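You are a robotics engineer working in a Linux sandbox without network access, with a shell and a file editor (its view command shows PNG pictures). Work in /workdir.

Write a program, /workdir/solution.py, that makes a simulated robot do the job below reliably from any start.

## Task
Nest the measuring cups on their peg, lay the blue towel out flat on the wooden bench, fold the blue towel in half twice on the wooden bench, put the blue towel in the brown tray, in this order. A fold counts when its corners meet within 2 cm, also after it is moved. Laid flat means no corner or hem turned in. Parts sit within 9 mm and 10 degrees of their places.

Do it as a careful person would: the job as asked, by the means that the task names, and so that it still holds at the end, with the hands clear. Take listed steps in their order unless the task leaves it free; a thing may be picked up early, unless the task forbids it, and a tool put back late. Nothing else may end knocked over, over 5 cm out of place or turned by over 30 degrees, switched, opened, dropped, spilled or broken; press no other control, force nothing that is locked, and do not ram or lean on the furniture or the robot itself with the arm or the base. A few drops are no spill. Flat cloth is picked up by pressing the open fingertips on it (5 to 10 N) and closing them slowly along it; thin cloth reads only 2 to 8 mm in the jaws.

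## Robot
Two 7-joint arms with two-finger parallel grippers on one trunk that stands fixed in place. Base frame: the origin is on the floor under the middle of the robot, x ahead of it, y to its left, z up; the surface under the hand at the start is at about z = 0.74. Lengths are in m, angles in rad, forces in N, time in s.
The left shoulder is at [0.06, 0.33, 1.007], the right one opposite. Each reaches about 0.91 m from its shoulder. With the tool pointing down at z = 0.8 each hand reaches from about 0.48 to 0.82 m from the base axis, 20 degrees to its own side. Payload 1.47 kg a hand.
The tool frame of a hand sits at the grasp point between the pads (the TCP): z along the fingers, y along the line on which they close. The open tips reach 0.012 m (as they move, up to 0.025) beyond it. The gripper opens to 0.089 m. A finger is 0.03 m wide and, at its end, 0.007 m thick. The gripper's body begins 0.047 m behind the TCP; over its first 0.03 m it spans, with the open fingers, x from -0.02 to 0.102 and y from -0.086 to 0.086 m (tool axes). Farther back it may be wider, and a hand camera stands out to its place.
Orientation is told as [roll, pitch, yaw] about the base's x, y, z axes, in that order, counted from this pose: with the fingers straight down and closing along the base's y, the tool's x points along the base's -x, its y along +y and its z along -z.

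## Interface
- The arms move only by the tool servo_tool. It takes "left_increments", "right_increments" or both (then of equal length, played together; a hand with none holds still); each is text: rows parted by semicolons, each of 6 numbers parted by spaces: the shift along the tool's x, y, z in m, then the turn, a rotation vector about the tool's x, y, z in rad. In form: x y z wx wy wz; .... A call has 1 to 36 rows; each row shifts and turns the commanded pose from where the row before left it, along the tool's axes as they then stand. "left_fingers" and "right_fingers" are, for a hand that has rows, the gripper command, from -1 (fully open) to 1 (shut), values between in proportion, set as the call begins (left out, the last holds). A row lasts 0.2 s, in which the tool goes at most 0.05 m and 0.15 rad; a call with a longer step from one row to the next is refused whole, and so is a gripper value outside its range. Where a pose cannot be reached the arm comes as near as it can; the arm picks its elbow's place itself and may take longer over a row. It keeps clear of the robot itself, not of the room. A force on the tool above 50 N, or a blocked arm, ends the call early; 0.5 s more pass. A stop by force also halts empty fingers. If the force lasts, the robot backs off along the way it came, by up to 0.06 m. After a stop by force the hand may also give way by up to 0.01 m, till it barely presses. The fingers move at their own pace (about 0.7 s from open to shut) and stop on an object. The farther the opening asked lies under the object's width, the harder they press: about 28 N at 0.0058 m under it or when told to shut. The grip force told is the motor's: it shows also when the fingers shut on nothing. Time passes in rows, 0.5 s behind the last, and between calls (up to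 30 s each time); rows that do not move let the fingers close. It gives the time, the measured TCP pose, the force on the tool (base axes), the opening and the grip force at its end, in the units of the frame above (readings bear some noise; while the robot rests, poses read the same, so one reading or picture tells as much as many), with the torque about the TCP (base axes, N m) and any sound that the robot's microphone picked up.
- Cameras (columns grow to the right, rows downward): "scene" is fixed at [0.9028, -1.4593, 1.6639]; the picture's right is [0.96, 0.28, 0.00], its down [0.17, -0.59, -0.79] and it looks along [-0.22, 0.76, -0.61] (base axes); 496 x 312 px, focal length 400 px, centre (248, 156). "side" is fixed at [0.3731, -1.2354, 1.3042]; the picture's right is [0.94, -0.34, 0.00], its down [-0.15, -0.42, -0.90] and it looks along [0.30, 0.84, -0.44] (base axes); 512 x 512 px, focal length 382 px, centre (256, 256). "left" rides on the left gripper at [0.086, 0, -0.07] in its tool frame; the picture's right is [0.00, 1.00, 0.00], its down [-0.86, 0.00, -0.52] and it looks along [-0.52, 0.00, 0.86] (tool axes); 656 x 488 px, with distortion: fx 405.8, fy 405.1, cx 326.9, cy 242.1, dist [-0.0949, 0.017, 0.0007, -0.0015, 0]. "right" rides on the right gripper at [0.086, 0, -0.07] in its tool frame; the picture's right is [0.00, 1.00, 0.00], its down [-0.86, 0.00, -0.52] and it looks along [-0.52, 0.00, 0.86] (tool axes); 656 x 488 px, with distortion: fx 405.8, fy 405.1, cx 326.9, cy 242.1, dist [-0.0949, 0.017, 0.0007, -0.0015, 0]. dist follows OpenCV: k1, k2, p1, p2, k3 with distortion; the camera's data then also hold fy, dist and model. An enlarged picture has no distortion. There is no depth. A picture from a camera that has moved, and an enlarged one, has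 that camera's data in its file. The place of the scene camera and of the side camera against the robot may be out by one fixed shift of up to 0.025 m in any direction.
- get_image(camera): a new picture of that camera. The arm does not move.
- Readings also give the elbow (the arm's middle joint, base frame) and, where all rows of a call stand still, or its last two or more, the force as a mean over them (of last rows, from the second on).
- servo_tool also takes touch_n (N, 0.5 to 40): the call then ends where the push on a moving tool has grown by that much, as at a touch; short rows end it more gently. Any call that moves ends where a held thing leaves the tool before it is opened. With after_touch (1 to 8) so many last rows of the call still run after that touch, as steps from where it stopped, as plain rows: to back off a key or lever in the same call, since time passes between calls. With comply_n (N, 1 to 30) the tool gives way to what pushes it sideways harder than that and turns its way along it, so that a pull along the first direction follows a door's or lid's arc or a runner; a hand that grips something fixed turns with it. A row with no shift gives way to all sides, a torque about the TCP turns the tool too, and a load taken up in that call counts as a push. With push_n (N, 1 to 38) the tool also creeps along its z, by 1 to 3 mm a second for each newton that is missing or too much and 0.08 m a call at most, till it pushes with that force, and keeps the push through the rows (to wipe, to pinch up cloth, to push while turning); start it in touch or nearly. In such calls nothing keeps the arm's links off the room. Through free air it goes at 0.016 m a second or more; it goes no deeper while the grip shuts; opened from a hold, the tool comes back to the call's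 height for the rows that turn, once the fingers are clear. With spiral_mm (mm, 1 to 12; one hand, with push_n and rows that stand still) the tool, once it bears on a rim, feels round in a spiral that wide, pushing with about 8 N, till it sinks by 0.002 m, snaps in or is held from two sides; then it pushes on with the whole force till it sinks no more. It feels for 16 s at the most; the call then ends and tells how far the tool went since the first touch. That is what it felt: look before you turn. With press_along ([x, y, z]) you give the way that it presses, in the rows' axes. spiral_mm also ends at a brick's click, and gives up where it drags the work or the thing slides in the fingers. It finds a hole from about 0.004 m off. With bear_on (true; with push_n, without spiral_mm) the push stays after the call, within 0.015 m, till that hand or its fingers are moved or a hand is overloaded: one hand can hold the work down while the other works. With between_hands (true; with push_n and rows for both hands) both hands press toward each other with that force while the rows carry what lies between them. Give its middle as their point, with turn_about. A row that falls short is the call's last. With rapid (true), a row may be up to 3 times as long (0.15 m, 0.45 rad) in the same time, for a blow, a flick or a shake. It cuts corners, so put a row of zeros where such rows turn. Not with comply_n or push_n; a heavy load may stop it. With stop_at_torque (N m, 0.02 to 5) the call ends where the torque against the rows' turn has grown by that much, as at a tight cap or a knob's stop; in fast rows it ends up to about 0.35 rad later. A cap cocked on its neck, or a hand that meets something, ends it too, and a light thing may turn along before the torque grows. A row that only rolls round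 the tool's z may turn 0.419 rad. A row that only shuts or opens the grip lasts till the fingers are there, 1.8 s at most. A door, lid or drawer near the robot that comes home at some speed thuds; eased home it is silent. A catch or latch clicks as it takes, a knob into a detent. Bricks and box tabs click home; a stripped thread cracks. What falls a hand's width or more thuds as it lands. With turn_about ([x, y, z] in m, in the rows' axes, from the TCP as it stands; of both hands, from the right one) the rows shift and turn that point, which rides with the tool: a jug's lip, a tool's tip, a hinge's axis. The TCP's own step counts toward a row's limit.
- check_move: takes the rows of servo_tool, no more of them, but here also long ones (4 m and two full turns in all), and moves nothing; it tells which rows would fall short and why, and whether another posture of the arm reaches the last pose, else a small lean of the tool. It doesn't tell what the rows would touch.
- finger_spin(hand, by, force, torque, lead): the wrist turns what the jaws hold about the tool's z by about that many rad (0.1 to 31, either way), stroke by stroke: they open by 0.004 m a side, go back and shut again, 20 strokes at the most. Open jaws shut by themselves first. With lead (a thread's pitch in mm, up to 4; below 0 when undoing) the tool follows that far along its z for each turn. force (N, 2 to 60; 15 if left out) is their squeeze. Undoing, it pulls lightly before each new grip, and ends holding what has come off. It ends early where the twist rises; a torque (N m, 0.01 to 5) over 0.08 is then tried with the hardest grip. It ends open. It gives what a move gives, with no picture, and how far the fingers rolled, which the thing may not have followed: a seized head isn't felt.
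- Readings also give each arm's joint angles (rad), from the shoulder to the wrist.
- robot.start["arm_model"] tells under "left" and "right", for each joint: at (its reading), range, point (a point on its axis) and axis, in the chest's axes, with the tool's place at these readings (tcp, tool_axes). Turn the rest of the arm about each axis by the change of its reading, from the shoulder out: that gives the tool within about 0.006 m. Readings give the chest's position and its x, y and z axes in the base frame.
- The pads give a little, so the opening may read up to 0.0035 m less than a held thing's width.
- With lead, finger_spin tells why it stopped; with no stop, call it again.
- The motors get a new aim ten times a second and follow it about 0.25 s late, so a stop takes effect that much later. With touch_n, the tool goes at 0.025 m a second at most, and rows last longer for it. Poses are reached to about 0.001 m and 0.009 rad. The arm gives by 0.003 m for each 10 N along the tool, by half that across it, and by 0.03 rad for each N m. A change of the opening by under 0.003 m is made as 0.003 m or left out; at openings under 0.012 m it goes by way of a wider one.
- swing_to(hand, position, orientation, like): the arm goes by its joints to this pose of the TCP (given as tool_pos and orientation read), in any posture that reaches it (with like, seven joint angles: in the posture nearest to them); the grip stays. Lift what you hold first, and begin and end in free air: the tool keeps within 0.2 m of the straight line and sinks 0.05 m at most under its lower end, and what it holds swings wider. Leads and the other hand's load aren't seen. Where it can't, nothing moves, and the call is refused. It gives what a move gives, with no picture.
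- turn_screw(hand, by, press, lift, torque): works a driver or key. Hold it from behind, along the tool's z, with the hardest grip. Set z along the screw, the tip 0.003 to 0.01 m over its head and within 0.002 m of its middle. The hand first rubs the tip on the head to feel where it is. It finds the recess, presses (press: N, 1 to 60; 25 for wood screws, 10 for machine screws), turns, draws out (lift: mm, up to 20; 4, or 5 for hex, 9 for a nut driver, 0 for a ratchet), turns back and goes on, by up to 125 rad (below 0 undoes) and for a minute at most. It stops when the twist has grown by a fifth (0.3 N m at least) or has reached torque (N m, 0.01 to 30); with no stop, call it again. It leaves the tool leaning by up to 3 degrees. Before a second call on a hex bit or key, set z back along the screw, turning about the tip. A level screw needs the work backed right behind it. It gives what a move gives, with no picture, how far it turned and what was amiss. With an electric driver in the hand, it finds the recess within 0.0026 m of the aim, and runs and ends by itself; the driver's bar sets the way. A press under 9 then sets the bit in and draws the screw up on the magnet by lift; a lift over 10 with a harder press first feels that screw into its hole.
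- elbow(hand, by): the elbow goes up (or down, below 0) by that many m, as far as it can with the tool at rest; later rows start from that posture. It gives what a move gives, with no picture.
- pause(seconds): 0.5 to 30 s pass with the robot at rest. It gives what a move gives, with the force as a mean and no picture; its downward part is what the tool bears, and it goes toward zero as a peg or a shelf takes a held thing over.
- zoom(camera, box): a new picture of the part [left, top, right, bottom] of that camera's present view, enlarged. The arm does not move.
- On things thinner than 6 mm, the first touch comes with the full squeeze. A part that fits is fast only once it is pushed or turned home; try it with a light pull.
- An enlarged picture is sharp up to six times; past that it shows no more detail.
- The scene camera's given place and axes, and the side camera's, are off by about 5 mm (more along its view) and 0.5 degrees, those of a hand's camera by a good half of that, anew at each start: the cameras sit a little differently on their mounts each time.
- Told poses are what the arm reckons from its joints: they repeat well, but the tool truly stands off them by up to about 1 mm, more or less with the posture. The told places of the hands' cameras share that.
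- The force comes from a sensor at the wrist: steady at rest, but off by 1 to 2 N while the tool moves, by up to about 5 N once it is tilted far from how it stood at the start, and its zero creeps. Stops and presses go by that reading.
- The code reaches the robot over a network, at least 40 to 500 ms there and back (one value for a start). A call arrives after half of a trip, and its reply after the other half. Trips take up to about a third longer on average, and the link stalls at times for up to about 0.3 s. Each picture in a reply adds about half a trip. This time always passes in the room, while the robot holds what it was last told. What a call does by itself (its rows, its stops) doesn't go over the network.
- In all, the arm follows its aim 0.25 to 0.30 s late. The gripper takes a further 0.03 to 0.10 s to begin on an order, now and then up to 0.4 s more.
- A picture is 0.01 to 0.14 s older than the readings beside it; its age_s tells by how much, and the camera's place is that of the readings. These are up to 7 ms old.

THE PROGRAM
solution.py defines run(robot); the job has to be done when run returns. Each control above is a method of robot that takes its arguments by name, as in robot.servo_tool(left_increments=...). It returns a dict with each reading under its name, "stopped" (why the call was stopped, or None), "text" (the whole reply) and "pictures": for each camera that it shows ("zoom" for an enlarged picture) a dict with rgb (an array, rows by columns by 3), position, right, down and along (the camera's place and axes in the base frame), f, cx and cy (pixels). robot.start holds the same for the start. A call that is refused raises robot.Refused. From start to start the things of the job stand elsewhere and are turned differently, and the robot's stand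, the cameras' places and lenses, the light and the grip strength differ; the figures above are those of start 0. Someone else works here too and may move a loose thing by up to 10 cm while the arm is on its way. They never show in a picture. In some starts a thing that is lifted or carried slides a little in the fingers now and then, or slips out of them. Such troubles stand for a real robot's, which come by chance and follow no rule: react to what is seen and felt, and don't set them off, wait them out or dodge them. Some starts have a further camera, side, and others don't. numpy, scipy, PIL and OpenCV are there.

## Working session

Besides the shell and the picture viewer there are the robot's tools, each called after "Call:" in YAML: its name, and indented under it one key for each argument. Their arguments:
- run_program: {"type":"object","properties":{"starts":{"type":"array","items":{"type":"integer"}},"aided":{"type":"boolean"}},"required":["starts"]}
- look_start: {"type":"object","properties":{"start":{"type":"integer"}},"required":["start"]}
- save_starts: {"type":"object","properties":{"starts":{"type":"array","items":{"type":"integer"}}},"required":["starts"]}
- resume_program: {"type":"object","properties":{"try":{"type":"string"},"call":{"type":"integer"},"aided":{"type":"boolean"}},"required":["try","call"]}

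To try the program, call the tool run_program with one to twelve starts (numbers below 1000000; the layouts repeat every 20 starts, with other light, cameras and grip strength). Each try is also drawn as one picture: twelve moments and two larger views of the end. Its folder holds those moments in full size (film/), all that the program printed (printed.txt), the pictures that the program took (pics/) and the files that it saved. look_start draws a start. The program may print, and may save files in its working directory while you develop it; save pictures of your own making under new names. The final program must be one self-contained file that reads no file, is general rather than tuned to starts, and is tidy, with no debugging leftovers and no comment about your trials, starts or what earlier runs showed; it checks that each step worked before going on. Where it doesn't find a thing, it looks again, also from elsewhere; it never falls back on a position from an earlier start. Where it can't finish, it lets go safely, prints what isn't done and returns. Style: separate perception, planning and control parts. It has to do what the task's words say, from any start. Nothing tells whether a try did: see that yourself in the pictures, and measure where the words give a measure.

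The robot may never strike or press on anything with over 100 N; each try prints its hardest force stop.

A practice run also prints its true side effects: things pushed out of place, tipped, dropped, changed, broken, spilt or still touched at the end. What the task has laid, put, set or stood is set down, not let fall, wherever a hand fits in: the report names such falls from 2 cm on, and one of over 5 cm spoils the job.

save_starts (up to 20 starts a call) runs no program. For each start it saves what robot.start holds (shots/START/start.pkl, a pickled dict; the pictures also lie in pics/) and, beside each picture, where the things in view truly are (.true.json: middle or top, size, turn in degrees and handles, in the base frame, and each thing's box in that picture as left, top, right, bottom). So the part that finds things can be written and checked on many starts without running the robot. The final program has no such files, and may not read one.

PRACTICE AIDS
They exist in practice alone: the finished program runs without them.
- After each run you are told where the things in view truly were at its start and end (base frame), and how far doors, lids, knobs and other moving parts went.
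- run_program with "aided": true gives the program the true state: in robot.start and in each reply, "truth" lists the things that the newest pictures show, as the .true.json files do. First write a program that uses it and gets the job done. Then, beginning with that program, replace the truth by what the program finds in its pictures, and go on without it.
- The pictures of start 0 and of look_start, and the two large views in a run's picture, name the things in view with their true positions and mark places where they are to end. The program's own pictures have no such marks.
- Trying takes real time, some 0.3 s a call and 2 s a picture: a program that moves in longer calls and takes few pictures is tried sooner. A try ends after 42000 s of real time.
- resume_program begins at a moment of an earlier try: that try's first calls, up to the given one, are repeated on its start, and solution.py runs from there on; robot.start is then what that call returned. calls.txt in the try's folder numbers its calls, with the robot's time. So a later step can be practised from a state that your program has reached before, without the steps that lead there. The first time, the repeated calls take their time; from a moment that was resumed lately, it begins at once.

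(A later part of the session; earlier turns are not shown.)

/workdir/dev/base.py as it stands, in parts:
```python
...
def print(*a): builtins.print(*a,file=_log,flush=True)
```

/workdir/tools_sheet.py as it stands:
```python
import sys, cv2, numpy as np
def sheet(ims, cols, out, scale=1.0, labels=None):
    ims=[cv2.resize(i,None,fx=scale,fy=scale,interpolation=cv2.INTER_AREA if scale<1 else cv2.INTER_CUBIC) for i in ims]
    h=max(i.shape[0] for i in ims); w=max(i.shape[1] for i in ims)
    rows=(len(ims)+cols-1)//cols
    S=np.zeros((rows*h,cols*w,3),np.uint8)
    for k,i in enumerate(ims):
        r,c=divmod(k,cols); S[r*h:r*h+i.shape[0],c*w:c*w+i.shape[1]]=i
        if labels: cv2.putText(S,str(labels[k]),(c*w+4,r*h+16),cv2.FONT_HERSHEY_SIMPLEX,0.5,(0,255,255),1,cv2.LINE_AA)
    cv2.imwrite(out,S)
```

```bash
cd /workdir; for r in 040 041 042 043 044 045 046; do for d in runs/${r}_start*; do [ -f $d/log.txt ] && { echo "== $d"; grep -E '^(ERR|RESULT|  SCOOP|  CURLS|ATTEMPT|END)' $d/log.txt | sed -E 's/ \| q.*//; s/pairs .* max4/max4/; s/top 0.*//' | cut -c1-70 | tr '\n' ';' | cut -c1-1500; echo; }; done; done 2>/dev/null | tail -100
```

```text
ATTEMPT 0 lane -0.060 width 0.409 [ 0.478 -0.06 ] 0.0;  CURLS [1, 8, 0, 7] call 249 ;ERR fold1 max4 340 flat4 340 ;RESULT 1 -> 2 t=606 blue short [6, 9] tray 0.00;ERR fold2 max4 12 flat4 12 ;RESULT 2 -> 0 t=1074 blue short [16] tray 0.00;ATTEMPT 1 lane -0.060 width 0.409 [ 0.478 -0.06 ] 0.0;  CURLS [5, 9, 0, 6] call 680 ;ERR fold1 max4 340 flat4 340 ;RESULT 1 -> 2 t=1671 white short [3, 3] tray 0.00;ERR fold2 max4 16 flat4 9 ;RESULT 2 -> 3 t=1741 white short [6] tray 0.00;  SCOOP 0.0044;ERR tray max4 10 flat4 3 ;RESULT 3 -> 4 t=1781 white short [4] tray 0.98;END () t=1785;

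== runs/042_start70
ATTEMPT 0 lane -0.104 width 0.410 [ 0.469 -0.104] 0.0;  CURLS [9, 1, 22, 3] call 341 ;  CURLS [8, 0, 13, 7] call 547 ;ERR fold1 max4 338 flat4 338 ;RESULT 1 -> 2 t=1244 white short [7, 4] tray 0.00;ERR fold2 max4 19 flat4 19 ;RESULT 2 -> 0 t=1649 white short [17] tray 0.00;ATTEMPT 1 lane -0.104 width 0.410 [ 0.469 -0.104] 0.0;  CURLS [8, 0, 11, 2] call 987 ;ERR fold1 max4 338 flat4 338 ;RESULT 1 -> 2 t=2213 white short [4, 3] tray 0.00;ERR fold2 max4 11 flat4 9 ;RESULT 2 -> 3 t=2274 white short [4] tray 0.00;  SCOOP 0.0037;ERR tray max4 35 flat4 34 ;RESULT 3 -> 0 t=2308 white short [22] tray 1.00;ATTEMPT 2 lane -0.104 width 0.410 [ 0.469 -0.104] 0.0;  CURLS [8, 0, 8, 26] call 1248 ;  CURLS [5, 0, 5, 2] call 1291 ;ERR fold1 max4 340 flat4 340 ;RESULT 1 -> 2 t=2857 blue short [10, 12] tray 0.00;ERR fold2 max4 8 flat4 7 ;RESULT 2 -> 3 t=2916 blue short [8] tray 0.00;  SCOOP 0.0044;ERR tray max4 42 flat4 42 ;RESULT 3 -> 0 t=2952 blue short [30] tray 0.97;ATTEMPT 3 lane -0.104 width 0.410 [ 0.469 -0.104] 0.0;  CURLS [9, 0, 7, 10] call 1515 ;ERR fold1 max4 339 flat4 339 ;RESULT 1 -> 2 t=3336 white short [4, 6] tray 0.00;ERR fold2 max4 11 flat4 11 ;RESULT 2 -> 3 t=3395 white short [8] tray 0.00;  SCOOP 0.0044;ERR tray max4 10 flat4 10 ;RESULT 3 -> 4 t=3432 white short [8] tray 0.99;END () t=3435;

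== runs/042_start71
ATTEMPT 0 lane -0.044 width 0.408 [ 0.532 -0.044] 0.0;  CURLS [7, 3, 6, 9] call 226 ;ERR fold1 max4 337 flat4 337 ;RESULT 1 -> 0 t=530 white short [6, 6] tray 0.00;ATTEMPT 1 lane -0.044 width 0.408 [ 0.532 -0.044] 0.0;  CURLS [6, 1, 4, 7] call 294 ;ERR fold1 max4 338 flat4 338 ;RESULT 1 -> 0 t=672 white short [3, 4] tray 0.00;ATTEMPT 2 lane -0.044 width 0.408 [ 0.532 -0.044] 0.0;  CURLS [9, 1, 5, 1] call 502 ;ERR fold1 max4 340 flat4 340 ;RESULT 1 -> 2 t=1147 blue short [9, 9] tray 0.00;ERR fold2 max4 15 flat4 14 ;RESULT 2 -> 3 t=1586 blue short [16] tray 0.00;  SCOOP 0.0024;ERR tray max4 14 flat4 11 ;RESULT 3 -> 4 t=1622 blue short [12] tray 1.00;END () t=1640;

== runs/042_start72
ATTEMPT 0 lane -0.096 width 0.536 [ 0.481 -0.056] 0.0;  CURLS [3, 3, 5, 6] call 423 ;ERR fold1 max4 339 flat4 339 ;RESULT 1 -> 2 t=867 white short [5, 4] tray 0.00;ERR fold2 max4 25 flat4 24 ;RESULT 2 -> 0 t=1267 white short [22] tray 0.00;ATTEMPT 1 lane -0.096 width 0.536 [ 0.481 -0.056] 0.0;  CURLS [1, 2, 3, 5] call 701 ;ERR fold1 max4 341 flat4 341 ;RESULT 1 -> 2 t=1468 white short [10, 5] tray 0.00;ERR fold2 max4 35 flat4 35 ;RESULT 2 -> 0 t=1520 white short [22] tray 0.00;ATTEMPT 2 lane -0.096 width 0.536 [ 0.481 -0.056] 0.0;  CURLS [4, 17, 4, 7] call 982 ;  CURLS [1, 3, 17, 9] call 1047 ;  CURLS [1, 4, 4, 5] call 1091 ;ERR fold1 max4 342 flat4 342 ;RESULT 1 -> 2 t=2292 white short [7, 7] tray 0.00;ERR fold2 max4 26 flat4 26 ;RESULT 2 -> 0 t=2350 white short [25] tray 0.00;ATTEMPT 3 lane -0.096 width 0.536 [ 0.481 -0.056] 0.0;  CURLS [7, 4, 22, 6] call 1387 ;  CURLS [4, 2, 23, 4] call 1452 ;  CURLS [1, 3, 2, 4] call 1497 ;ERR fold1 max4 340 flat4 340 ;RESULT 1 -> 2 t=3154 white short [8, 7] tray 0.00;ERR fold2 max4 52 flat4 50 ;RESULT 2 -> 3 t=3211 white short [15] tray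 0.00;  SCOOP 0.0044;ERR tray max4 35 flat4 34 ;RESULT 3 -> 0 t=3248 white short [24] tray 1.00;ATTEMPT 4 lane -0.095 width 0.534 [ 0.481 -0.055] 0.0;  CURLS [3, 14, 13, 6] call 1760 ;ERR fold1 max4 339 flat4 339 ;RESULT 1 -> 2 t=3706 blue short [7, 14] tray 0.00;ERR fold2 max4 58 flat4 58 ;RESULT 2 -> 3 t=3764 blue short [9] tray 0.00;  SCOOP 0.0044;ERR tray max4 25 flat4 25 ;RESULT 3 -> 4 t=3799 blue sho

== runs/042_start73
ATTEMPT 0 lane -0.102 width 0.451 [ 0.481 -0.082] 0.0;  CURLS [3, 6, 0, 5] call 180 ;ERR fold1 max4 341 flat4 341 ;RESULT 1 -> 2 t=379 white short [8, 6] tray 0.00;ERR fold2 max4 25 flat4 25 ;RESULT 2 -> 0 t=779 white short [24] tray 0.00;ATTEMPT 1 lane -0.102 width 0.451 [ 0.481 -0.082] 0.0;  CURLS [3, 6, 1, 10] call 545 ;ERR fold1 max4 341 flat4 341 ;RESULT 1 -> 2 t=1162 white short [8, 5] tray 0.00;ERR fold2 max4 12 flat4 12 ;RESULT 2 -> 3 t=1211 white short [13] tray 0.00;  SCOOP 0.0047;ERR tray max4 7 flat4 7 ;RESULT 3 -> 4 t=1244 white short [6] tray 1.00;END () t=1248;

== runs/042_start74
ATTEMPT 0 lane 0.031 width 0.431 [0.481 0.041] 0.0;  CURLS [4, 5, 6, 14] call 512 ;ERR fold1 max4 337 flat4 337 ;RESULT 1 -> 2 t=1196 white short [8, 4] tray 0.00;ERR fold2 max4 22 flat4 20 ;RESULT 2 -> 0 t=1653 white short [20] tray 0.00;ATTEMPT 1 lane 0.031 width 0.431 [0.481 0.041] 0.0;  CURLS [23, 4, 4, 2] call 830 ;  CURLS [2, 3, 4, 2] call 875 ;ERR fold1 max4 340 flat4 340 ;RESULT 1 -> 0 t=2071 white short [5, 5] tray 0.00;ATTEMPT 2 lane 0.031 width 0.431 [0.481 0.041] 0.0;  CURLS [5, 2, 3, 2] call 1108 ;ERR fold1 max4 338 flat4 338 ;RESULT 1 -> 2 t=2617 blue short [6, 11] tray 0.00;ERR fold2 max4 21 flat4 19 ;RESULT 2 -> 0 t=2681 blue short [23] tray 0.00;ATTEMPT 3 lane 0.031 width 0.431 [0.481 0.041] 0.0;  CURLS [14, 5, 5, 18] call 1322 ;  CURLS [5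, 2, 6, 2] call 1366 ;ERR fold1 max4 335 flat4 335 ;RESULT 1 -> 2 t=3210 blue short [8, 10] tray 0.00;ERR fold2 max4 26 flat4 24 ;RESULT 2 -> 3 t=3270 blue short [18] tray 0.00;  SCOOP 0.0049;ERR tray max4 16 flat4 5 ;RESULT 3 -> 4 t=3310 blue short [8] tray 1.00;END () t=3315;

== runs/042_start75
ATTEMPT 0 lane -0.021 width 0.452 [ 0.481 -0.001] 0.0;  CURLS [5, 9, 0, 9] call 179 ;ERR fold1 max4 341 flat4 341 ;RESULT 1 -> 2 t=407 white short [7, 8] tray 0.00;ERR fold2 max4 25 flat4 24 ;RESULT 2 -> 0 t=841 white short [25] tray 0.00;ATTEMPT 1 lane -0.021 width 0.452 [ 0.481 -0.001] 0.0;  CURLS [8, 8, 1, 9] call 550 ;ERR fold1 max4 341 flat4 341 ;RESULT 1 -> 2 t=1270 blue short [12, 9] tray 0.00;ERR fold2 max4 15 flat4 12 ;RESULT 2 -> 0 t=1331 blue short [16] tray 0.00;ATTEMPT 2 lane -0.021 width 0.452 [ 0.481 -0.001] 0.0;  CURLS [8, 8, 0, 8] call 692 ;ERR fold1 max4 338 flat4 338 ;RESULT 1 -> 2 t=1585 blue short [11, 6] tray 0.00;ERR fold2 max4 17 flat4 14 ;RESULT 2 -> 0 t=1646 blue short [20] tray 0.00;ATTEMPT 3 lane -0.021 width 0.452 [ 0.481 -0.001] 0.0;  CURLS [2, 12, 1, 7] call 1028 ;ERR fold1 max4 337 flat4 337 ;RESULT 1 -> 2 t=2356 white short [5, 6] tray 0.00;ERR fold2 max4 12 flat4 11 ;RESULT 2 -> 3 t=2422 white short [4] tray 0.00;  SCOOP 0.0043;ERR tray max4 6 flat4 6 ;RESULT 3 -> 4 t=2460 white short [6] tray 1.00;END () t=2464;

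== runs/043_start0

== runs/043_start1

== runs/044_start76
ATTEMPT 0 lane -0.081 width 0.433 [ 0.478 -0.071] 0.0;  CURLS [7, 4, 11, 3] call 240 ;ERR fold1 max4 337 flat4 337 ;RESULT 1 -> 2 t=508 blue short [9, 10] tray 0.00;ERR fold2 max4 19 flat4 17 ;RESULT 2 -> 3 t=572 blue short [12] tray 0.00;  SCOOP 0.0049;ERR tray max4 22 flat4 22 ;RESULT 3 -> 4 t=607 blue short [10] tray 1.00;END () t=611;

== runs/044_start77
ATTEMPT 0 lane -0.060 width 0.448 [ 0.481 -0.04 ] 0.0;  CURLS [7, 7, 3, 3] call 224 ;ERR fold1 max4 339 flat4 339 ;RESULT 1 -> 2 t=474 blue short [8, 11] tray 0.00;ERR fold2 max4 12 flat4 7 ;RESULT 2 -> 3 t=536 blue short [10] tray 0.00;  SCOOP 0.0043;ERR tray max4 8 flat4 6 ;RESULT 3 -> 4 t=572 blue short [8] tray 1.00;END () t=576;

== runs/044_start78
ATTEMPT 0 lane -0.068 width 0.415 [ 0.481 -0.068] 0.0;  CURLS [5, 6, 3, 0] call 183 ;ERR fold1 max4 339 flat4 339 ;RESULT 1 -> 2 t=379 white short [4, 9] tray 0.00;ERR fold2 max4 89 flat4 89 ;RESULT 2 -> 3 t=443 white short [16] tray 0.00;  SCOOP 0.0053;ERR tray max4 45 flat4 43 ;RESULT 3 -> 4 t=476 white short [10] tray 1.00;END () t=479;

== runs/044_start79
ATTEMPT 0 lane -0.067 width 0.445 [ 0.532 -0.052] 0.0;  CURLS [3, 6, 0, 19] call 182 ;  CURLS [4, 6, 1, 18] call 303 ;  CURLS [6, 6, 0, 7] call 412 ;ERR fold1 max4 342 flat4 342 ;RESULT 1 -> 2 t=932 blue short [8, 6] tray 0.00;ERR fold2 max4 13 flat4 9 ;RESULT 2 -> 3 t=1003 blue short [7] tray 0.00;  SCOOP 0.0048;ERR tray max4 34 flat4 34 ;RESULT 3 -> 0 t=1046 blue short [30] tray 0.89;ATTEMPT 1 lane -0.067 width 0.445 [ 0.532 -0.052] 0.0;END ('put the towel in the tray',) t=1194;

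== runs/044_start80
ATTEMPT 0 lane -0.154 width 0.523 [ 0.532 -0.114] 0.0;END ('lay the towel flat', 'fold the towel in half', 'fold it in half ;

== runs/044_start81
ATTEMPT 0 lane -0.049 width 0.452 [ 0.532 -0.029] 0.0;  CURLS [2, 8, 0, 4] call 180 ;ERR fold1 max4 339 flat4 339 ;RESULT 1 -> 2 t=378 white short [4, 8] tray 0.00;ERR fold2 max4 23 flat4 22 ;RESULT 2 -> 0 t=437 white short [20] tray 0.00;ATTEMPT 1 lane -0.049 width 0.452 [ 0.532 -0.029] 0.0;  CURLS [4, 11, 1, 6] call 419 ;ERR fold1 max4 338 flat4 338 ;RESULT 1 -> 2 t=853 white short [7, 6] tray 0.00;ERR fold2 max4 16 flat4 16 ;RESULT 2 -> 3 t=929 white short [5] tray 0.00;  SCOOP 0.0044;ERR tray max4 11 flat4 11 ;RESULT 3 -> 4 t=963 white short [8] tray 1.00;END () t=966;

== runs/044_start82
ATTEMPT 0 lane -0.088 width 0.414 [ 0.481 -0.088] 0.0;  CURLS [5, 4, 5, 5] call 183 ;ERR fold1 max4 339 flat4 339 ;RESULT 1 -> 2 t=377 white short [4, 8] tray 0.00;ERR fold2 max4 328 flat4 328 ;RESULT 2 -> 0 t=446 white short [30] tray 0.00;ATTEMPT 1 lane -0.088 width 0.414 [ 0.481 -0.088] 0.0;  CURLS [4, 6, 4, 4] call 354 ;ERR fold1 max4 338 flat4 338 ;RESULT 1 -> 2 t=706 white short [6, 7] tray 0.00;ERR fold2 max4 10 flat4 10 ;RESULT 2 -> 3 t=775 white short [4] tray 0.00;  SCOOP 0.0044;ERR tray max4 8 flat4 6 ;RESULT 3 -> 4 t=807 white short [7] tray 1.00;END () t=810;

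== runs/044_start83
ATTEMPT 0 lane -0.160 width 0.403 [ 0.532 -0.16 ] 0.0;  CURLS [4, 11, 7, 1] call 456 ;ERR fold1 max4 341 flat4 341 ;RESULT 1 -> 2 t=1072 white short [5, 6] tray 0.00;ERR fold2 max4 17 flat4 17 ;RESULT 2 -> 3 t=1144 white short [10] tray 0.00;  SCOOP 0.0061;ERR tray max4 13 flat4 12 ;RESULT 3 -> 4 t=1182 white short [7] tray 1.00;END () t=1204;

== runs/044_start84
ATTEMPT 0 lane -0.102 width 0.414 [ 0.481 -0.102] 0.0;  CURLS [2, 4, 2, 10] call 207 ;ERR fold1 max4 341 flat4 341 ;RESULT 1 -> 2 t=464 white short [4, 7] tray 0.00;ERR fold2 max4 81 flat4 81 ;RESULT 2 -> 3 t=545 white short [10] tray 0.00;  SCOOP 0.0036;ERR tray max4 15 flat4 13 ;RESULT 3 -> 4 t=580 white short [12] tray 1.00;END () t=597;

== runs/044_start85
ATTEMPT 0 lane -0.091 width 0.453 [ 0.481 -0.071] 0.0;  CURLS [1, 6, 3, 6] call 247 ;ERR fold1 max4 337 flat4 337 ;RESULT 1 -> 2 t=612 white short [3, 7] tray 0.00;ERR fold2 max4 12 flat4 11 ;RESULT 2 -> 3 t=691 white short [7] tray 0.00;  SCOOP 0.0044;ERR tray max4 8 flat4 7 ;RESULT 3 -> 4 t=732 white short [9] tray 1.00;END () t=737;

== runs/044_start86
ATTEMPT 0 lane -0.082 width 0.474 [ 0.481 -0.052] 0.0;  CURLS [1, 10, 0, 4] call 284 ;ERR fold1 max4 339 flat4 339 ;RESULT 1 -> 2 t=677 white short [7, 10] tray 0.00;ERR fold2 max4 19 flat4 19 ;RESULT 2 -> 3 t=753 white short [16] tray 0.00;  SCOOP 0.0032;ERR tray max4 19 flat4 19 ;RESULT 3 -> 3 t=782 white short [1] tray 0.00;  SCOOP 0.0047;ERR tray max4 16 flat4 14 ;RESULT 3 -> 4 t=822 white short [12] tray 1.00;END () t=826;

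== runs/044_start87
ATTEMPT 0 lane -0.118 width 0.477 [ 0.481 -0.083] 0.0;  CURLS [2, 8, 0, 8] call 185 ;ERR fold1 max4 342 flat4 342 ;RESULT 1 -> 2 t=407 white short [9, 7] tray 0.00;ERR fold2 max4 97 flat4 97 ;RESULT 2 -> 3 t=481 white short [9] tray 0.00;  SCOOP 0.0044;ERR tray max4 11 flat4 11 ;RESULT 3 -> 4 t=517 white short [9] tray 0.97;END () t=521;

== runs/045_start1

== runs/045_start2

== runs/046_start88
END ('nest the measuring cups', 'lay the towel flat', 'fold the towel ;

== runs/046_start89
ATTEMPT 0 lane -0.060 width 0.409 [ 0.481 -0.06 ] 0.0;  CURLS [3, 8, 0, 23] call 228 ;  CURLS [4, 9, 0, 5] call 275 ;ERR fold1 max4 339 flat4 339 ;RESULT 1 -> 2 t=581 blue short [10, 8] tray 0.00;ERR fold2 max4 11 flat4 9 ;RESULT 2 -> 3 t=648 blue short [8] tray 0.00;  SCOOP 0.0047;ERR tray max4 5 flat4 4 ;RESULT 3 -> 4 t=683 blue short [6] tray 0.92;END () t=686;

== runs/046_start90
ATTEMPT 0 lane -0.106 width 0.414 [ 0.481 -0.106] 0.0;  CURLS [2, 6, 0, 8] call 182 ;ERR fold1 max4 338 flat4 338 ;RESULT 1 -> 2 t=457 white short [3, 5] tray 0.00;ERR fold2 max4 14 flat4 12 ;RESULT 2 -> 3 t=531 white short [6] tray 0.00;  SCOOP 0.0043;ERR tray max4 10 flat4 5 ;RESULT 3 -> 4 t=570 white short [4] tray 1.00;END () t=574;

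== runs/046_start91
ATTEMPT 0 lane -0.048 width 0.413 [ 0.532 -0.048] 0.0;  CURLS [2, 8, 0, 6] call 188 ;ERR fold1 max4 338 flat4 338 ;RESULT 1 -> 2 t=462 blue short [7, 9] tray 0.00;ERR fold2 max4 15 flat4 14 ;RESULT 2 -> 3 t=559 blue short [9] tray 0.00;  SCOOP 0.0043;ERR tray max4 10 flat4 9 ;RESULT 3 -> 4 t=598 blue short [10] tray 1.00;END () t=619;

== runs/046_start92
ATTEMPT 0 lane -0.095 width 0.534 [ 0.481 -0.055] 0.0;  CURLS [1, 8, 2, 6] call 196 ;ERR fold1 max4 342 flat4 342 ;RESULT 1 -> 2 t=399 white short [5, 9] tray 0.00;ERR fold2 max4 19 flat4 19 ;RESULT 2 -> 3 t=468 white short [8] tray 0.00;  SCOOP 0.0048;ERR tray max4 11 flat4 10 ;RESULT 3 -> 4 t=505 white short [9] tray 1.00;END () t=508;

== runs/046_start93
ATTEMPT 0 lane -0.102 width 0.452 [ 0.481 -0.082] 0.0;  CURLS [1, 4, 0, 6] call 182 ;ERR fold1 max4 340 flat4 340 ;RESULT 1 -> 2 t=408 white short [5, 5] tray 0.00;ERR fold2 max4 11 flat4 10 ;RESULT 2 -> 3 t=480 white short [6] tray 0.00;  SCOOP 0.0052;ERR tray max4 6 flat4 6 ;RESULT 3 -> 4 t=521 white short [9] tray 0.97;END () t=524;

== runs/046_start94
ATTEMPT 0 lane 0.031 width 0.430 [0.481 0.041] 0.0;  CURLS [2, 1, 5, 11] call 180 ;ERR fold1 max4 339 flat4 339 ;RESULT 1 -> 2 t=369 white short [4, 7] tray 0.00;ERR fold2 max4 11 flat4 10 ;RESULT 2 -> 3 t=432 white short [9] tray 0.00;  SCOOP 0.0036;ERR tray max4 6 flat4 6 ;RESULT 3 -> 4 t=465 white short [9] tray 1.00;END () t=468;

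== runs/046_start95
ATTEMPT 0 lane -0.020 width 0.454 [0.478 0.   ] 0.0;  CURLS [0, 8, 0, 16] call 179 ;  CURLS [1, 8, 6, 9] call 222 ;ERR fold1 max4 338 flat4 338 ;RESULT 1 -> 2 t=480 blue short [11, 9] tray 0.00;ERR fold2 max4 13 flat4 13 ;RESULT 2 -> 3 t=544 blue short [9] tray 0.00;  SCOOP 0.0047;ERR tray max4 7 flat4 6 ;RESULT 3 -> 4 t=581 blue short [8] tray 0.99;END () t=584;

== runs/046_start96
ATTEMPT 0 lane -0.082 width 0.435 [ 0.481 -0.072] 0.0;  CURLS [1, 6, 2, 3] call 181 ;ERR fold1 max4 337 flat4 337 ;RESULT 1 -> 2 t=419 white short [4, 7] tray 0.00;ERR fold2 max4 26 flat4 26 ;RESULT 2 -> 0 t=493 white short [28] tray 0.00;ATTEMPT 1 lane -0.082 width 0.435 [ 0.481 -0.072] 0.0;  CURLS [8, 18, 1, 3] call 432 ;  CURLS [3, 5, 28, 2] call 554 ;END ('fold it in half again', 'put the towel in the tray') t=1533;

== runs/046_start97
ATTEMPT 0 lane -0.058 width 0.450 [ 0.481 -0.038] 0.0;  CURLS [7, 8, 11, 6] call 287 ;ERR fold1 max4 339 flat4 339 ;RESULT 1 -> 2 t=582 blue short [11, 12] tray 0.00;ERR fold2 max4 16 flat4 15 ;RESULT 2 -> 3 t=653 blue short [16] tray 0.00;  SCOOP 0.006;ERR tray max4 14 flat4 13 ;RESULT 3 -> 4 t=689 blue short [17] tray 0.98;END () t=693;

== runs/046_start98
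ATTEMPT 0 lane -0.066 width 0.414 [ 0.481 -0.066] 0.0;  CURLS [8, 2, 4, 6] call 184 ;ERR fold1 max4 339 flat4 339 ;RESULT 1 -> 2 t=411 white short [4, 6] tray 0.00;ERR fold2 max4 18 flat4 18 ;RESULT 2 -> 3 t=496 white short [8] tray 0.00;  SCOOP 0.0044;ERR tray max4 15 flat4 15 ;RESULT 3 -> 4 t=534 white short [9] tray 0.99;END () t=538;

== runs/046_start99
ATTEMPT 0 lane -0.066 width 0.445 [ 0.532 -0.051] 0.0;  CURLS [5, 4, 5, 16] call 184 ;  CURLS [3, 4, 6, 1] call 228 ;ERR fold1 max4 338 flat4 338 ;RESULT 1 -> 2 t=560 blue short [6, 11] tray 0.00;ERR fold2 max4 13 flat4 12 ;RESULT 2 -> 3 t=637 blue short [7] tray 0.00;  SCOOP 0.0048;ERR tray max4 6 flat4 3 ;RESULT 3 -> 4 t=682 blue short [6] tray 1.00;END () t=687;
```

```bash
cd /workdir; cat tmp/carry.py; echo; cat tmp/seq.py; echo; cat tmp/grid.py; for d in 042_start66 042_start70 044_start79; do echo == $d; grep -E '^(ACTION carry|  SCOOP|  SHOT.*scooped|  PEEK.*dragged|ERR fold2|ERR tray|LOOK.*|RESULT 3)' runs/$d/log.txt | grep -A6 'ERR fold2' | cut -c1-260; done
```

```text
import sys,glob,re,numpy as np,ast
for d in sorted(sum((glob.glob(f'runs/{r}_start*') for r in sys.argv[1:]),[])):
    L=[l for l in open(d+'/log.txt')]
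    pre=None;sc=0;shot=None;spot=None;n=0;i0=0
    for i,l in enumerate(L):
        if l.startswith('LOOK'): n=int(l.split()[1])
        if l.startswith('ERR fold2') and '[[' in l: pre=l
        if l.startswith('ACTION carry'): i0=i
        if 'SCOOP' in l: sc=float(l.split()[1])*1000
        if 'SHOT' in l and 'scooped' in l: shot=l
        if l.startswith('ERR tray') and pre and shot:
            a=int(re.search(r'max4 (\d+)',pre).group(1)); b=int(re.search(r'max4 (\d+)',l).group(1))
            try:
                K=np.array(ast.literal_eval(shot[shot.index('[['):shot.index(']]')+2])); m=1000*max(np.linalg.norm(p-q) for p in K for q in K); top=shot.split()[-1]
            except: m=0; top=0
            F=[re.search(r'F\[([^\]]*)\]',x).group(1).split()[2] for x in L[i0:i] if 'push_n' in x]
            print(d[5:],'L',n,'shot',shot.split()[1],'pre',a,'pretop',re.search(r'top ([\d.]+)',pre).group(1),'scooped %.0f'%m,'top',top,'tray',b,'sc %.1f'%sc,F, '<<<' if b>19 else '')

import sys,glob,re,numpy as np,ast
for d in sorted(sum((glob.glob(f'runs/{r}_start*') for r in sys.argv[1:]),[])):
    out=[];on=False
    for l in open(d+'/log.txt'):
        if l.startswith('#'): continue
        if l.startswith('ATTEMPT'): out.append('\n  A'+l.split()[1]); on=True
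        if not on: continue
        if l.startswith('LOOK'): out.append('%.0f'%(100*float(re.search(r'area ([\d.]+)',l).group(1))))
        if l.startswith('ACTION'):
            w=l.split()
            if w[1]=='fold1': on=False; out.append('FOLD'); continue
            out.append({'smooth':'s','hem':'H','edge':'E','part':'P','blind':'B','trail':'TRAIL'}.get(w[1],w[1]))
        if 'PINCH' in l:
            v=[float(x)*1000 for x in re.findall(r"': ([\d.]+)",l)]; out[-1]+='(%s)'%','.join('%.0f'%x if x>0.7 else 'X' for x in v)
    print('==',d[5:],' '.join(out))

import sys,cv2,numpy as np
cols=int(sys.argv[1]); w=int(sys.argv[2]); ims=[]
for f in sys.argv[3:]:
    im=cv2.imread(f if f.startswith('/') else '/workdir/runs/'+f)
    if im is None: im=np.zeros((100,100,3),np.uint8)
    im=cv2.resize(im,(w,int(im.shape[0]*w/im.shape[1])),interpolation=cv2.INTER_AREA if im.shape[1]>w else cv2.INTER_CUBIC); cv2.putText(im,f[-26:].replace('_start','s').replace('.png',''),(3,im.shape[0]-5),0,0.45,(0,255,0),1); ims.append(im)
h=max(i.shape[0] for i in ims); ims=[np.pad(i,((0,h-i.shape[0]),(0,0),(0,0))) for i in ims]; ims+=[ims[0]*0]*(-len(ims)%cols)
cv2.imwrite('/workdir/tmp/a.png',np.vstack([np.hstack(ims[i:i+cols]) for i in range(0,len(ims),cols)]))
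== 042_start66
ERR fold2 pairs [-11.  -8.   0.] [-8.  7. -5.] max4 14 flat4 14 top 0.758 [[-5, -2, 0], [6, 6, 0], [3, -5, 7], [-5, 2, 2]]
ACTION carry [ 0.527 -0.054] [0.998 0.069]
  SCOOP 0.0028
  SHOT 3 scooped [[0.361, -0.178, 0.741], [0.372, -0.17, 0.741], [0.369, -0.18, 0.748], [0.361, -0.173, 0.743]] 0.774
  PEEK 5 dragged [ 0.312 -0.366  0.751] [[-3, 20, 6], [2, 13, 6], [-1, -53, 19], [2, 21, 8]]
LOOK 25 call 693 t=1421 held [] area 0.271 open 0.26  [[0.309, -0.346, 0.747], [0.314, -0.353, 0.747], [0.311, -0.419, 0.76], [0.314, -0.345, 0.749]]
ERR tray pairs [-5.  7.  0.] [  3.  74. -11.] max4 75 flat4 74 top 0.784 [[-3, 20, 6], [2, 13, 6], [-1, -53, 19], [2, 21, 8]]
--
ERR fold2 pairs [-8.  4. -2.] [-5.  4. -5.] max4 12 flat4 10 top 0.757 [[-3, 5, 0], [5, 1, 2], [1, -5, 6], [-4, -1, 1]]
ACTION carry [ 0.526 -0.057] [0.996 0.087]
  SCOOP 0.0044
  SHOT 6 scooped [[0.369, -0.176, 0.741], [0.377, -0.181, 0.743], [0.38, -0.187, 0.749], [0.368, -0.181, 0.742]] 0.783
  PEEK 10 dragged [ 0.32  -0.355  0.753] [[7, 8, 10], [4, 6, 10], [-14, -21, 17], [3, 8, 12]]
LOOK 48 call 1085 t=2264 held [] area 0.274 open 0.27  [[0.327, -0.347, 0.751], [0.324, -0.349, 0.751], [0.306, -0.376, 0.757], [0.323, -0.347, 0.753]]
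ERR tray pairs [3. 2. 0.] [17. 29. -4.] max4 36 flat4 36 top 0.769 [[7, 8, 10], [4, 6, 10], [-14, -21, 16], [3, 8, 12]]
--
ERR fold2 pairs [-18. -15. -21.] [-10.   3.   0.] max4 31 flat4 23 top 0.763 [[-8, -4, 1], [10, 11, 22], [4, -6, 0], [-6, -3, 0]]
LOOK 69 call 1429 t=3010 held [] area 0.259 open 0.26 [('0.91', 'blue gap3 true#1 err [151.  -0.] z0.763'), ('0.89', 'blue gap2 true#1 err [-40. 210.] z0.763'), ('0.84', 'blue gap2 true#1 err [134. 219.] z0.763'), ('0.86', 'blue gap4 true#0 err [-3.  2.] z0.74
LOOK 70 call 1450 t=3059 held [] area 0.339 open 0.33 [] [[0.459, -0.15, 0.748], [0.7, -0.059, 0.751], [0.643, -0.039, 0.748], [0.333, -0.123, 0.741]]
LOOK 71 call 1471 t=3106 held [] area 0.420 open 0.41 [] [[0.368, 0.104, 0.755], [0.557, -0.229, 0.757], [0.565, -0.149, 0.747], [0.457, 0.12, 0.741]]
LOOK 72 call 1494 t=3153 held [] area 0.847 open 0.83 [('0.99', 'white gap9 true#3 err [8. 4.] z0.741'), ('0.91', 'blue gap2 true#2 err [ 1. -2.] z0.746'), ('0.75', 'white gap1 true#0 err [2. 2.] z0.754'), ('0.77', 'blue gap13 true#1 err [-10. -11.] z0.750')] 
LOOK 73 call 1515 t=3199 held [] area 0.697 open 0.69 [('0.95', 'blue gap6 true#2 err [ 1. -2.] z0.741'), ('0.96', 'blue gap8 true#1 err [-12.  -2.] z0.755'), ('0.96', 'white gap24 true#3 err [ 33. 124.] z0.741')] [[0.425, 0.159, 0.754], [0.366, -0.202, 0.755]
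LOOK 74 call 1538 t=3247 held [] area 0.166 open 0.16 [] [[0.644, 0.116, 0.754], [0.717, 0.128, 0.782], [0.737, 0.131, 0.754], [0.684, 0.127, 0.742]]
--
ERR fold2 pairs [13. -8. -2.] [ 3. 14.  0.] max4 20 flat4 19 top 0.761 [[9, -7, 0], [-4, 2, 2], [-4, -5, 5], [-1, 10, 5]]
LOOK 97 call 1943 t=4064 held [] area 0.256 open 0.26 [('0.87', 'white gap9 true#0 err [156.  27.] z0.741')] [[0.389, -0.188, 0.741], [0.376, -0.18, 0.743], [0.376, -0.186, 0.746], [0.379, -0.172, 0.746]]
LOOK 98 call 1964 t=4105 held [] area 0.204 open 0.2 [] [[0.637, -0.069, 0.741], [0.71, -0.056, 0.741], [0.724, -0.055, 0.741], [0.737, -0.086, 0.741]]
LOOK 99 call 1982 t=4149 held [] area 0.219 open 0.21 [] [[0.686, -0.033, 0.756], [0.584, -0.1, 0.811], [0.532, -0.091, 0.741], [0.618, -0.08, 0.746]]
LOOK 100 call 2005 t=4203 held [] area 0.238 open 0.24 [] [[0.305, 0.046, 0.741], [0.427, -0.016, 0.741], [0.345, -0.243, 0.746], [0.472, -0.045, 0.741]]
LOOK 101 call 2026 t=4245 held [] area 0.248 open 0.25 [] [[0.358, 0.109, 0.741], [0.399, -0.045, 0.741], [0.318, -0.182, 0.751], [0.493, -0.079, 0.741]]
LOOK 102 call 2048 t=4294 held [] area 0.424 open 0.42 [('0.88', 'blue gap10 true#2 err [-64. -33.] z0.741')] [[0.707, -0.058, 0.742], [0.453, -0.062, 0.741], [0.406, -0.118, 0.741], [0.513, -0.106, 0.772]]
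--
ERR fold2 pairs [ -4. -12.   0.] [-6.  4.  0.] max4 16 flat4 13 top 0.759 [[-2, -4, 0], [2, 8, 0], [3, -4, 10], [-3, 0, 10]]
ACTION carry [ 0.526 -0.057] [0.995 0.098]
  SCOOP 0.0044
  SHOT 13 scooped [[0.373, -0.184, 0.741], [0.377, -0.172, 0.741], [0.382, -0.185, 0.75], [0.372, -0.18, 0.751]] 0.785
  PEEK 23 dragged [ 0.313 -0.367  0.752] [[-3, 10, 8], [3, 7, 7], [-2, -24, 13], [2, 9, 17]]
LOOK 120 call 2382 t=4993 held [] area 0.268 open 0.26  [[0.31, -0.357, 0.749], [0.316, -0.359, 0.748], [0.312, -0.384, 0.753], [0.315, -0.357, 0.758]]
ERR tray pairs [-6.  2.  1.] [ 3. 27.  5.] max4 28 flat4 27 top 0.772 [[-3, 7, 8], [3, 5, 7], [-1, -20, 12], [2, 7, 17]]
--
ERR fold2 pairs [ 6. -7. -8.] [-7. 28.  0.] max4 34 flat4 32 top 0.768 [[6, -9, 0], [0, -2, 8], [0, -8, 12], [-7, 20, 12]]
== 042_start70
ERR fold2 pairs [12.  2. -1.] [17. -5. -1.] max4 19 flat4 19 top 0.761 [[4, 3, 0], [-8, 1, 1], [-7, 1, 6], [10, -4, 5]]
LOOK 30 call 760 t=1652 held [] area 0.263 open 0.26 [('0.98', 'white gap6 true#2 err [ 3. -5.] z0.747'), ('0.99', 'white gap7 true#3 err [162.  24.] z0.746')] [[0.37, -0.233, 0.741], [0.358, -0.235, 0.742], [0.359, -0.235, 0.747], [0.376, -0.24, 0.746]]
LOOK 31 call 781 t=1697 held [] area 0.180 open 0.16 [] [[0.587, -0.103, 0.741], [0.564, -0.122, 0.741], [0.607, -0.217, 0.749], [0.623, -0.235, 0.748]]
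LOOK 32 call 799 t=1740 held [] area 0.227 open 0.22 [] [[0.606, -0.016, 0.741], [0.598, -0.062, 0.742], [0.771, -0.115, 0.741], [0.772, -0.088, 0.741]]
LOOK 33 call 817 t=1786 held [] area 0.350 open 0.35 [] [[0.591, -0.08, 0.741], [0.449, -0.196, 0.741], [0.52, -0.11, 0.741], [0.771, -0.104, 0.741]]
LOOK 34 call 838 t=1835 held [] area 0.409 open 0.4 [] [[0.28, 0.023, 0.741], [0.335, -0.146, 0.741], [0.433, -0.161, 0.741], [0.5, 0.075, 0.741]]
LOOK 35 call 859 t=1880 held [] area 0.521 open 0.51 [('0.94', 'white gap10 true#1 err [-22. -70.] z0.741')] [[0.351, -0.01, 0.741], [0.374, -0.22, 0.741], [0.572, -0.167, 0.741], [0.594, 0.03, 0.741]]
--
ERR fold2 pairs [-1.  2.  2.] [ 6.  5. -1.] max4 11 flat4 9 top 0.758 [[-1, -1, 8], [0, -3, 6], [-3, 0, 1], [3, 5, 0]]
ACTION carry [ 0.519 -0.113] [0.994 0.11 ]
  SCOOP 0.0037
  SHOT 5 scooped [[0.381, -0.239, 0.749], [0.366, -0.243, 0.749], [0.363, -0.241, 0.742], [0.37, -0.236, 0.741]] 0.78
  PEEK 9 dragged [ 0.306 -0.386  0.754] [[3, -24, 16], [-1, 7, 20], [-1, 10, 10], [0, 8, 6]]
LOOK 45 call 1067 t=2308 held [] area 0.273 open 0.26  [[0.308, -0.409, 0.757], [0.305, -0.379, 0.761], [0.305, -0.375, 0.75], [0.306, -0.378, 0.747]]
ERR tray pairs [  3. -30.  -4.] [ 1. -3. -3.] max4 35 flat4 34 top 0.772 [[2, -24, 16], [-1, 6, 20], [-1, 10, 9], [0, 7, 6]]
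--
ERR fold2 pairs [-6. -3.  2.] [ 1. -1. -3.] max4 8 flat4 7 top 0.759 [[-3, 0, 2], [3, 3, 0], [-1, -1, 6], [0, -2, 3]]
ACTION carry [ 0.517 -0.112] [0.995 0.105]
  SCOOP 0.0044
  SHOT 8 scooped [[0.361, -0.24, 0.746], [0.367, -0.236, 0.741], [0.374, -0.242, 0.749], [0.364, -0.242, 0.747]] 0.785
  PEEK 14 dragged [ 0.308 -0.382  0.754] [[5, 10, 14], [4, 9, 6], [-11, -28, 14], [2, 8, 16]]
LOOK 62 call 1365 t=2952 held [] area 0.282 open 0.27  [[0.313, -0.372, 0.755], [0.312, -0.373, 0.747], [0.297, -0.411, 0.754], [0.31, -0.374, 0.757]]
ERR tray pairs [1. 1. 8.] [13. 37.  3.] max4 42 flat4 42 top 0.77 [[5, 10, 14], [4, 9, 6], [-11, -29, 13], [2, 8, 16]]
--
ERR fold2 pairs [ 7. -1. -2.] [11.  1.  2.] max4 11 flat4 11 top 0.76 [[4, -3, 0], [-3, -2, 2], [-6, 2, 3], [5, 3, 5]]
ACTION carry [ 0.519 -0.113] [0.994 0.112]
  SCOOP 0.0044
  SHOT 11 scooped [[0.364, -0.243, 0.741], [0.358, -0.242, 0.744], [0.354, -0.24, 0.744], [0.366, -0.238, 0.747]] 0.775
  PEEK 19 dragged [ 0.31  -0.377  0.75 ] [[-1, -2, 6], [0, 4, 8], [-1, 4, 10], [1, -5, 12]]
LOOK 74 call 1589 t=3432 held [] area 0.269 open 0.26  [[0.309, -0.379, 0.747], [0.31, -0.373, 0.749], [0.309, -0.372, 0.751], [0.311, -0.382, 0.753]]
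ERR tray pairs [-1. -6. -2.] [  2. -10.   2.] max4 10 flat4 10 top 0.763 [[-1, -2, 6], [0, 4, 8], [-1, 5, 10], [1, -5, 12]]
== 044_start79
ERR fold2 pairs [-7.  5.  2.] [ 0. -5. -3.] max4 13 flat4 9 top 0.757 [[-2, 3, 2], [5, -2, 0], [-2, 2, 10], [-2, -3, 7]]
ACTION carry [ 0.575 -0.047] [ 0.997 -0.074]
  SCOOP 0.0048
  SHOT 2 scooped [[0.42, 0.081, 0.742], [0.427, 0.076, 0.741], [0.429, 0.082, 0.751], [0.421, 0.074, 0.752]] 0.778
  PEEK 5 dragged [ 0.584 -0.39   0.753] [[0, 10, 8], [-3, 5, 6], [8, -23, 15], [-7, 8, 19]]
LOOK 23 call 495 t=1046 held [] area 0.275 open 0.27  [[0.584, -0.38, 0.749], [0.581, -0.385, 0.747], [0.592, -0.412, 0.757], [0.577, -0.382, 0.76]]
ERR tray pairs [3. 5. 2.] [-15.  30.   3.] max4 34 flat4 34 top 0.77 [[0, 10, 8], [-3, 5, 6], [8, -22, 16], [-7, 8, 19]]
```

```bash
cd /workdir; python3 tmp/grid.py 4 400 042_start66/shot_03.png 042_start66/peek_05.png 042_start66/shot_06.png 042_start66/peek_10.png 042_start66/shot_13.png 042_start66/peek_23.png 042_start70/shot_05.png 042_start70/peek_09.png 042_start70/shot_08.png 042_start70/peek_14.png 044_start79/shot_02.png 044_start79/peek_05.png 042_start70/shot_11.png 042_start70/peek_19.png 046_start93/shot_02.png 046_start93/peek_05.png
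```

```text
(no output)
```

View /workdir/tmp/a.png

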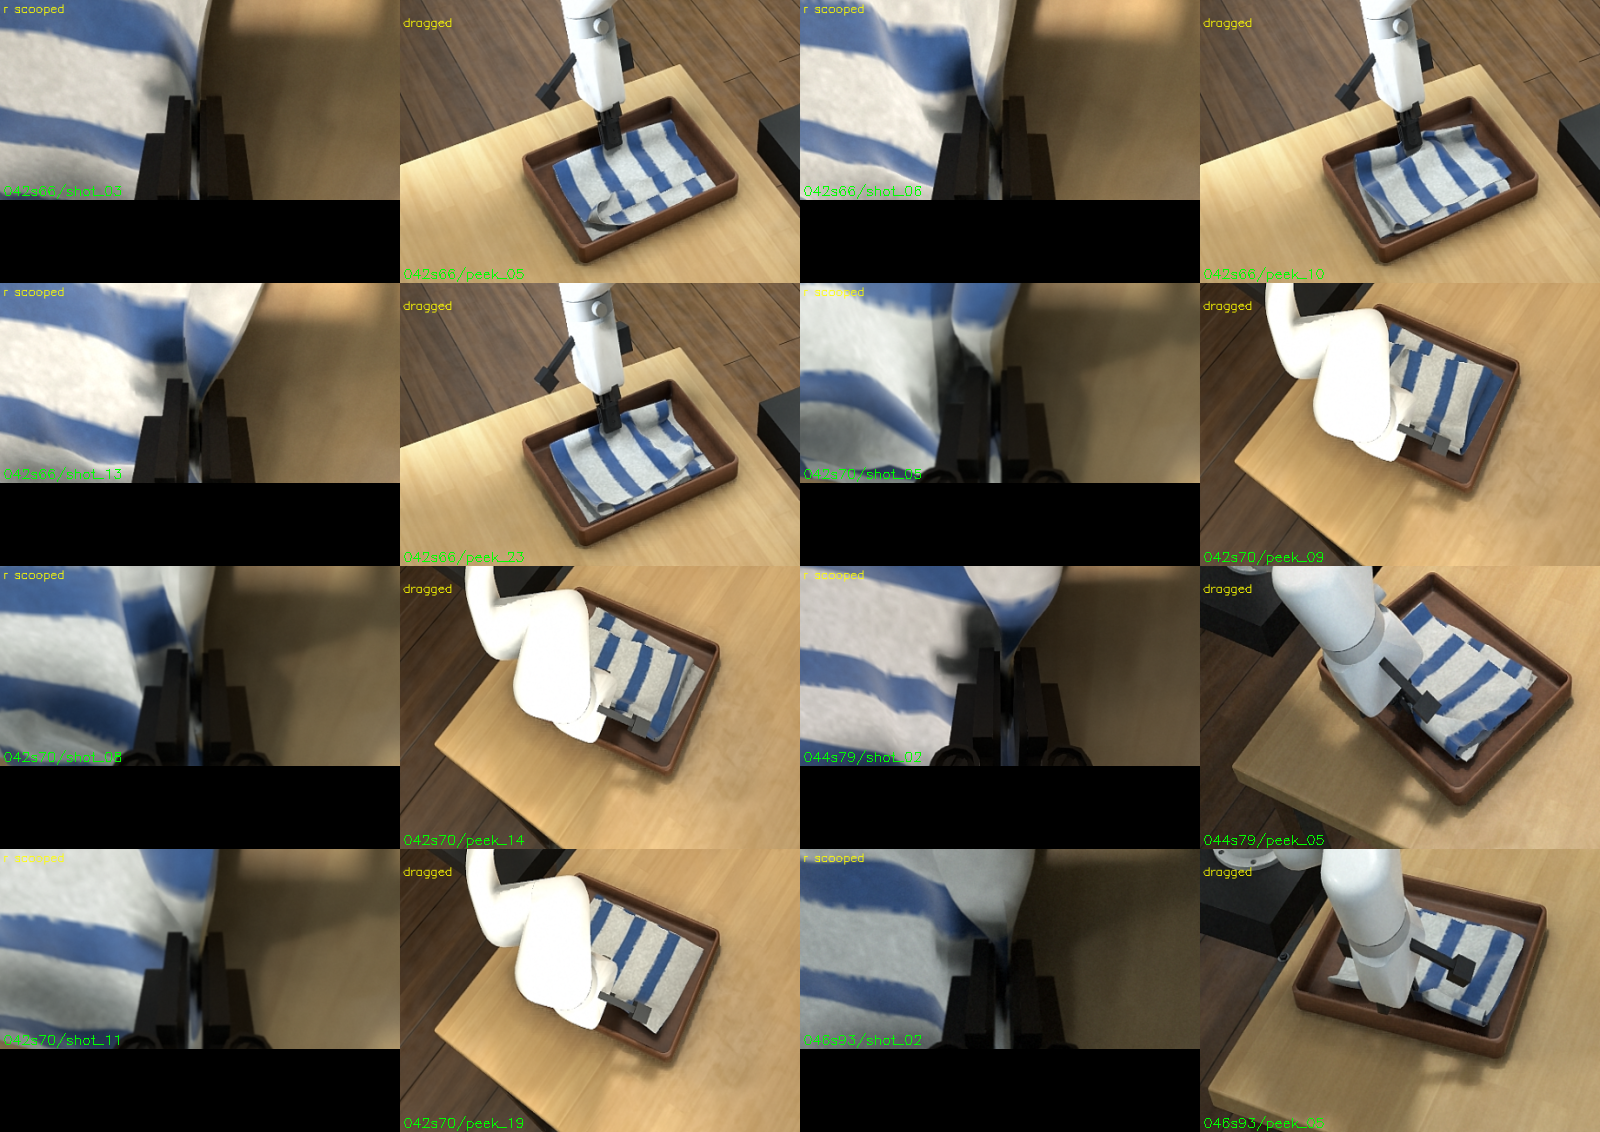

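```bash
cd /workdir; python3 - <<'E'
import cv2,glob,numpy as np
from tools_sheet import sheet
ims=[];names=[]
for run,calls in (('042_start66',(693,1085,2382)),('042_start70',(1067,1365)),('044_start79',(495,))):
    for c in calls:
        fs=sorted(glob.glob(f'runs/{run}/pics/*_right.png'),key=lambda f:abs(int(f.split('/')[-1].split('_')[0])-c))
        zs=sorted(glob.glob(f'runs/{run}/pics/*zoom*.png'),key=lambda f:abs(int(f.split('/')[-1].split('_')[0])-c))
        print(fs[0],zs[:1])
        im=cv2.imread(fs[0]); ims.append(im[110:390,190:470]); names.append(run+str(c))
sheet(ims,3,'tmp/a.png',1.9,names)
E
```

```text
runs/042_start66/pics/720_right.png ['runs/042_start66/pics/710_zoom.png']
runs/042_start66/pics/1083_right.png ['runs/042_start66/pics/1077_zoom.png']
runs/042_start66/pics/2384_right.png ['runs/042_start66/pics/2376_zoom.png']
runs/042_start70/pics/1064_right.png ['runs/042_start70/pics/1055_zoom.png']
runs/042_start70/pics/1368_right.png ['runs/042_start70/pics/1360_zoom.png']
runs/044_start79/pics/490_right.png ['runs/044_start79/pics/480_zoom.png']
```

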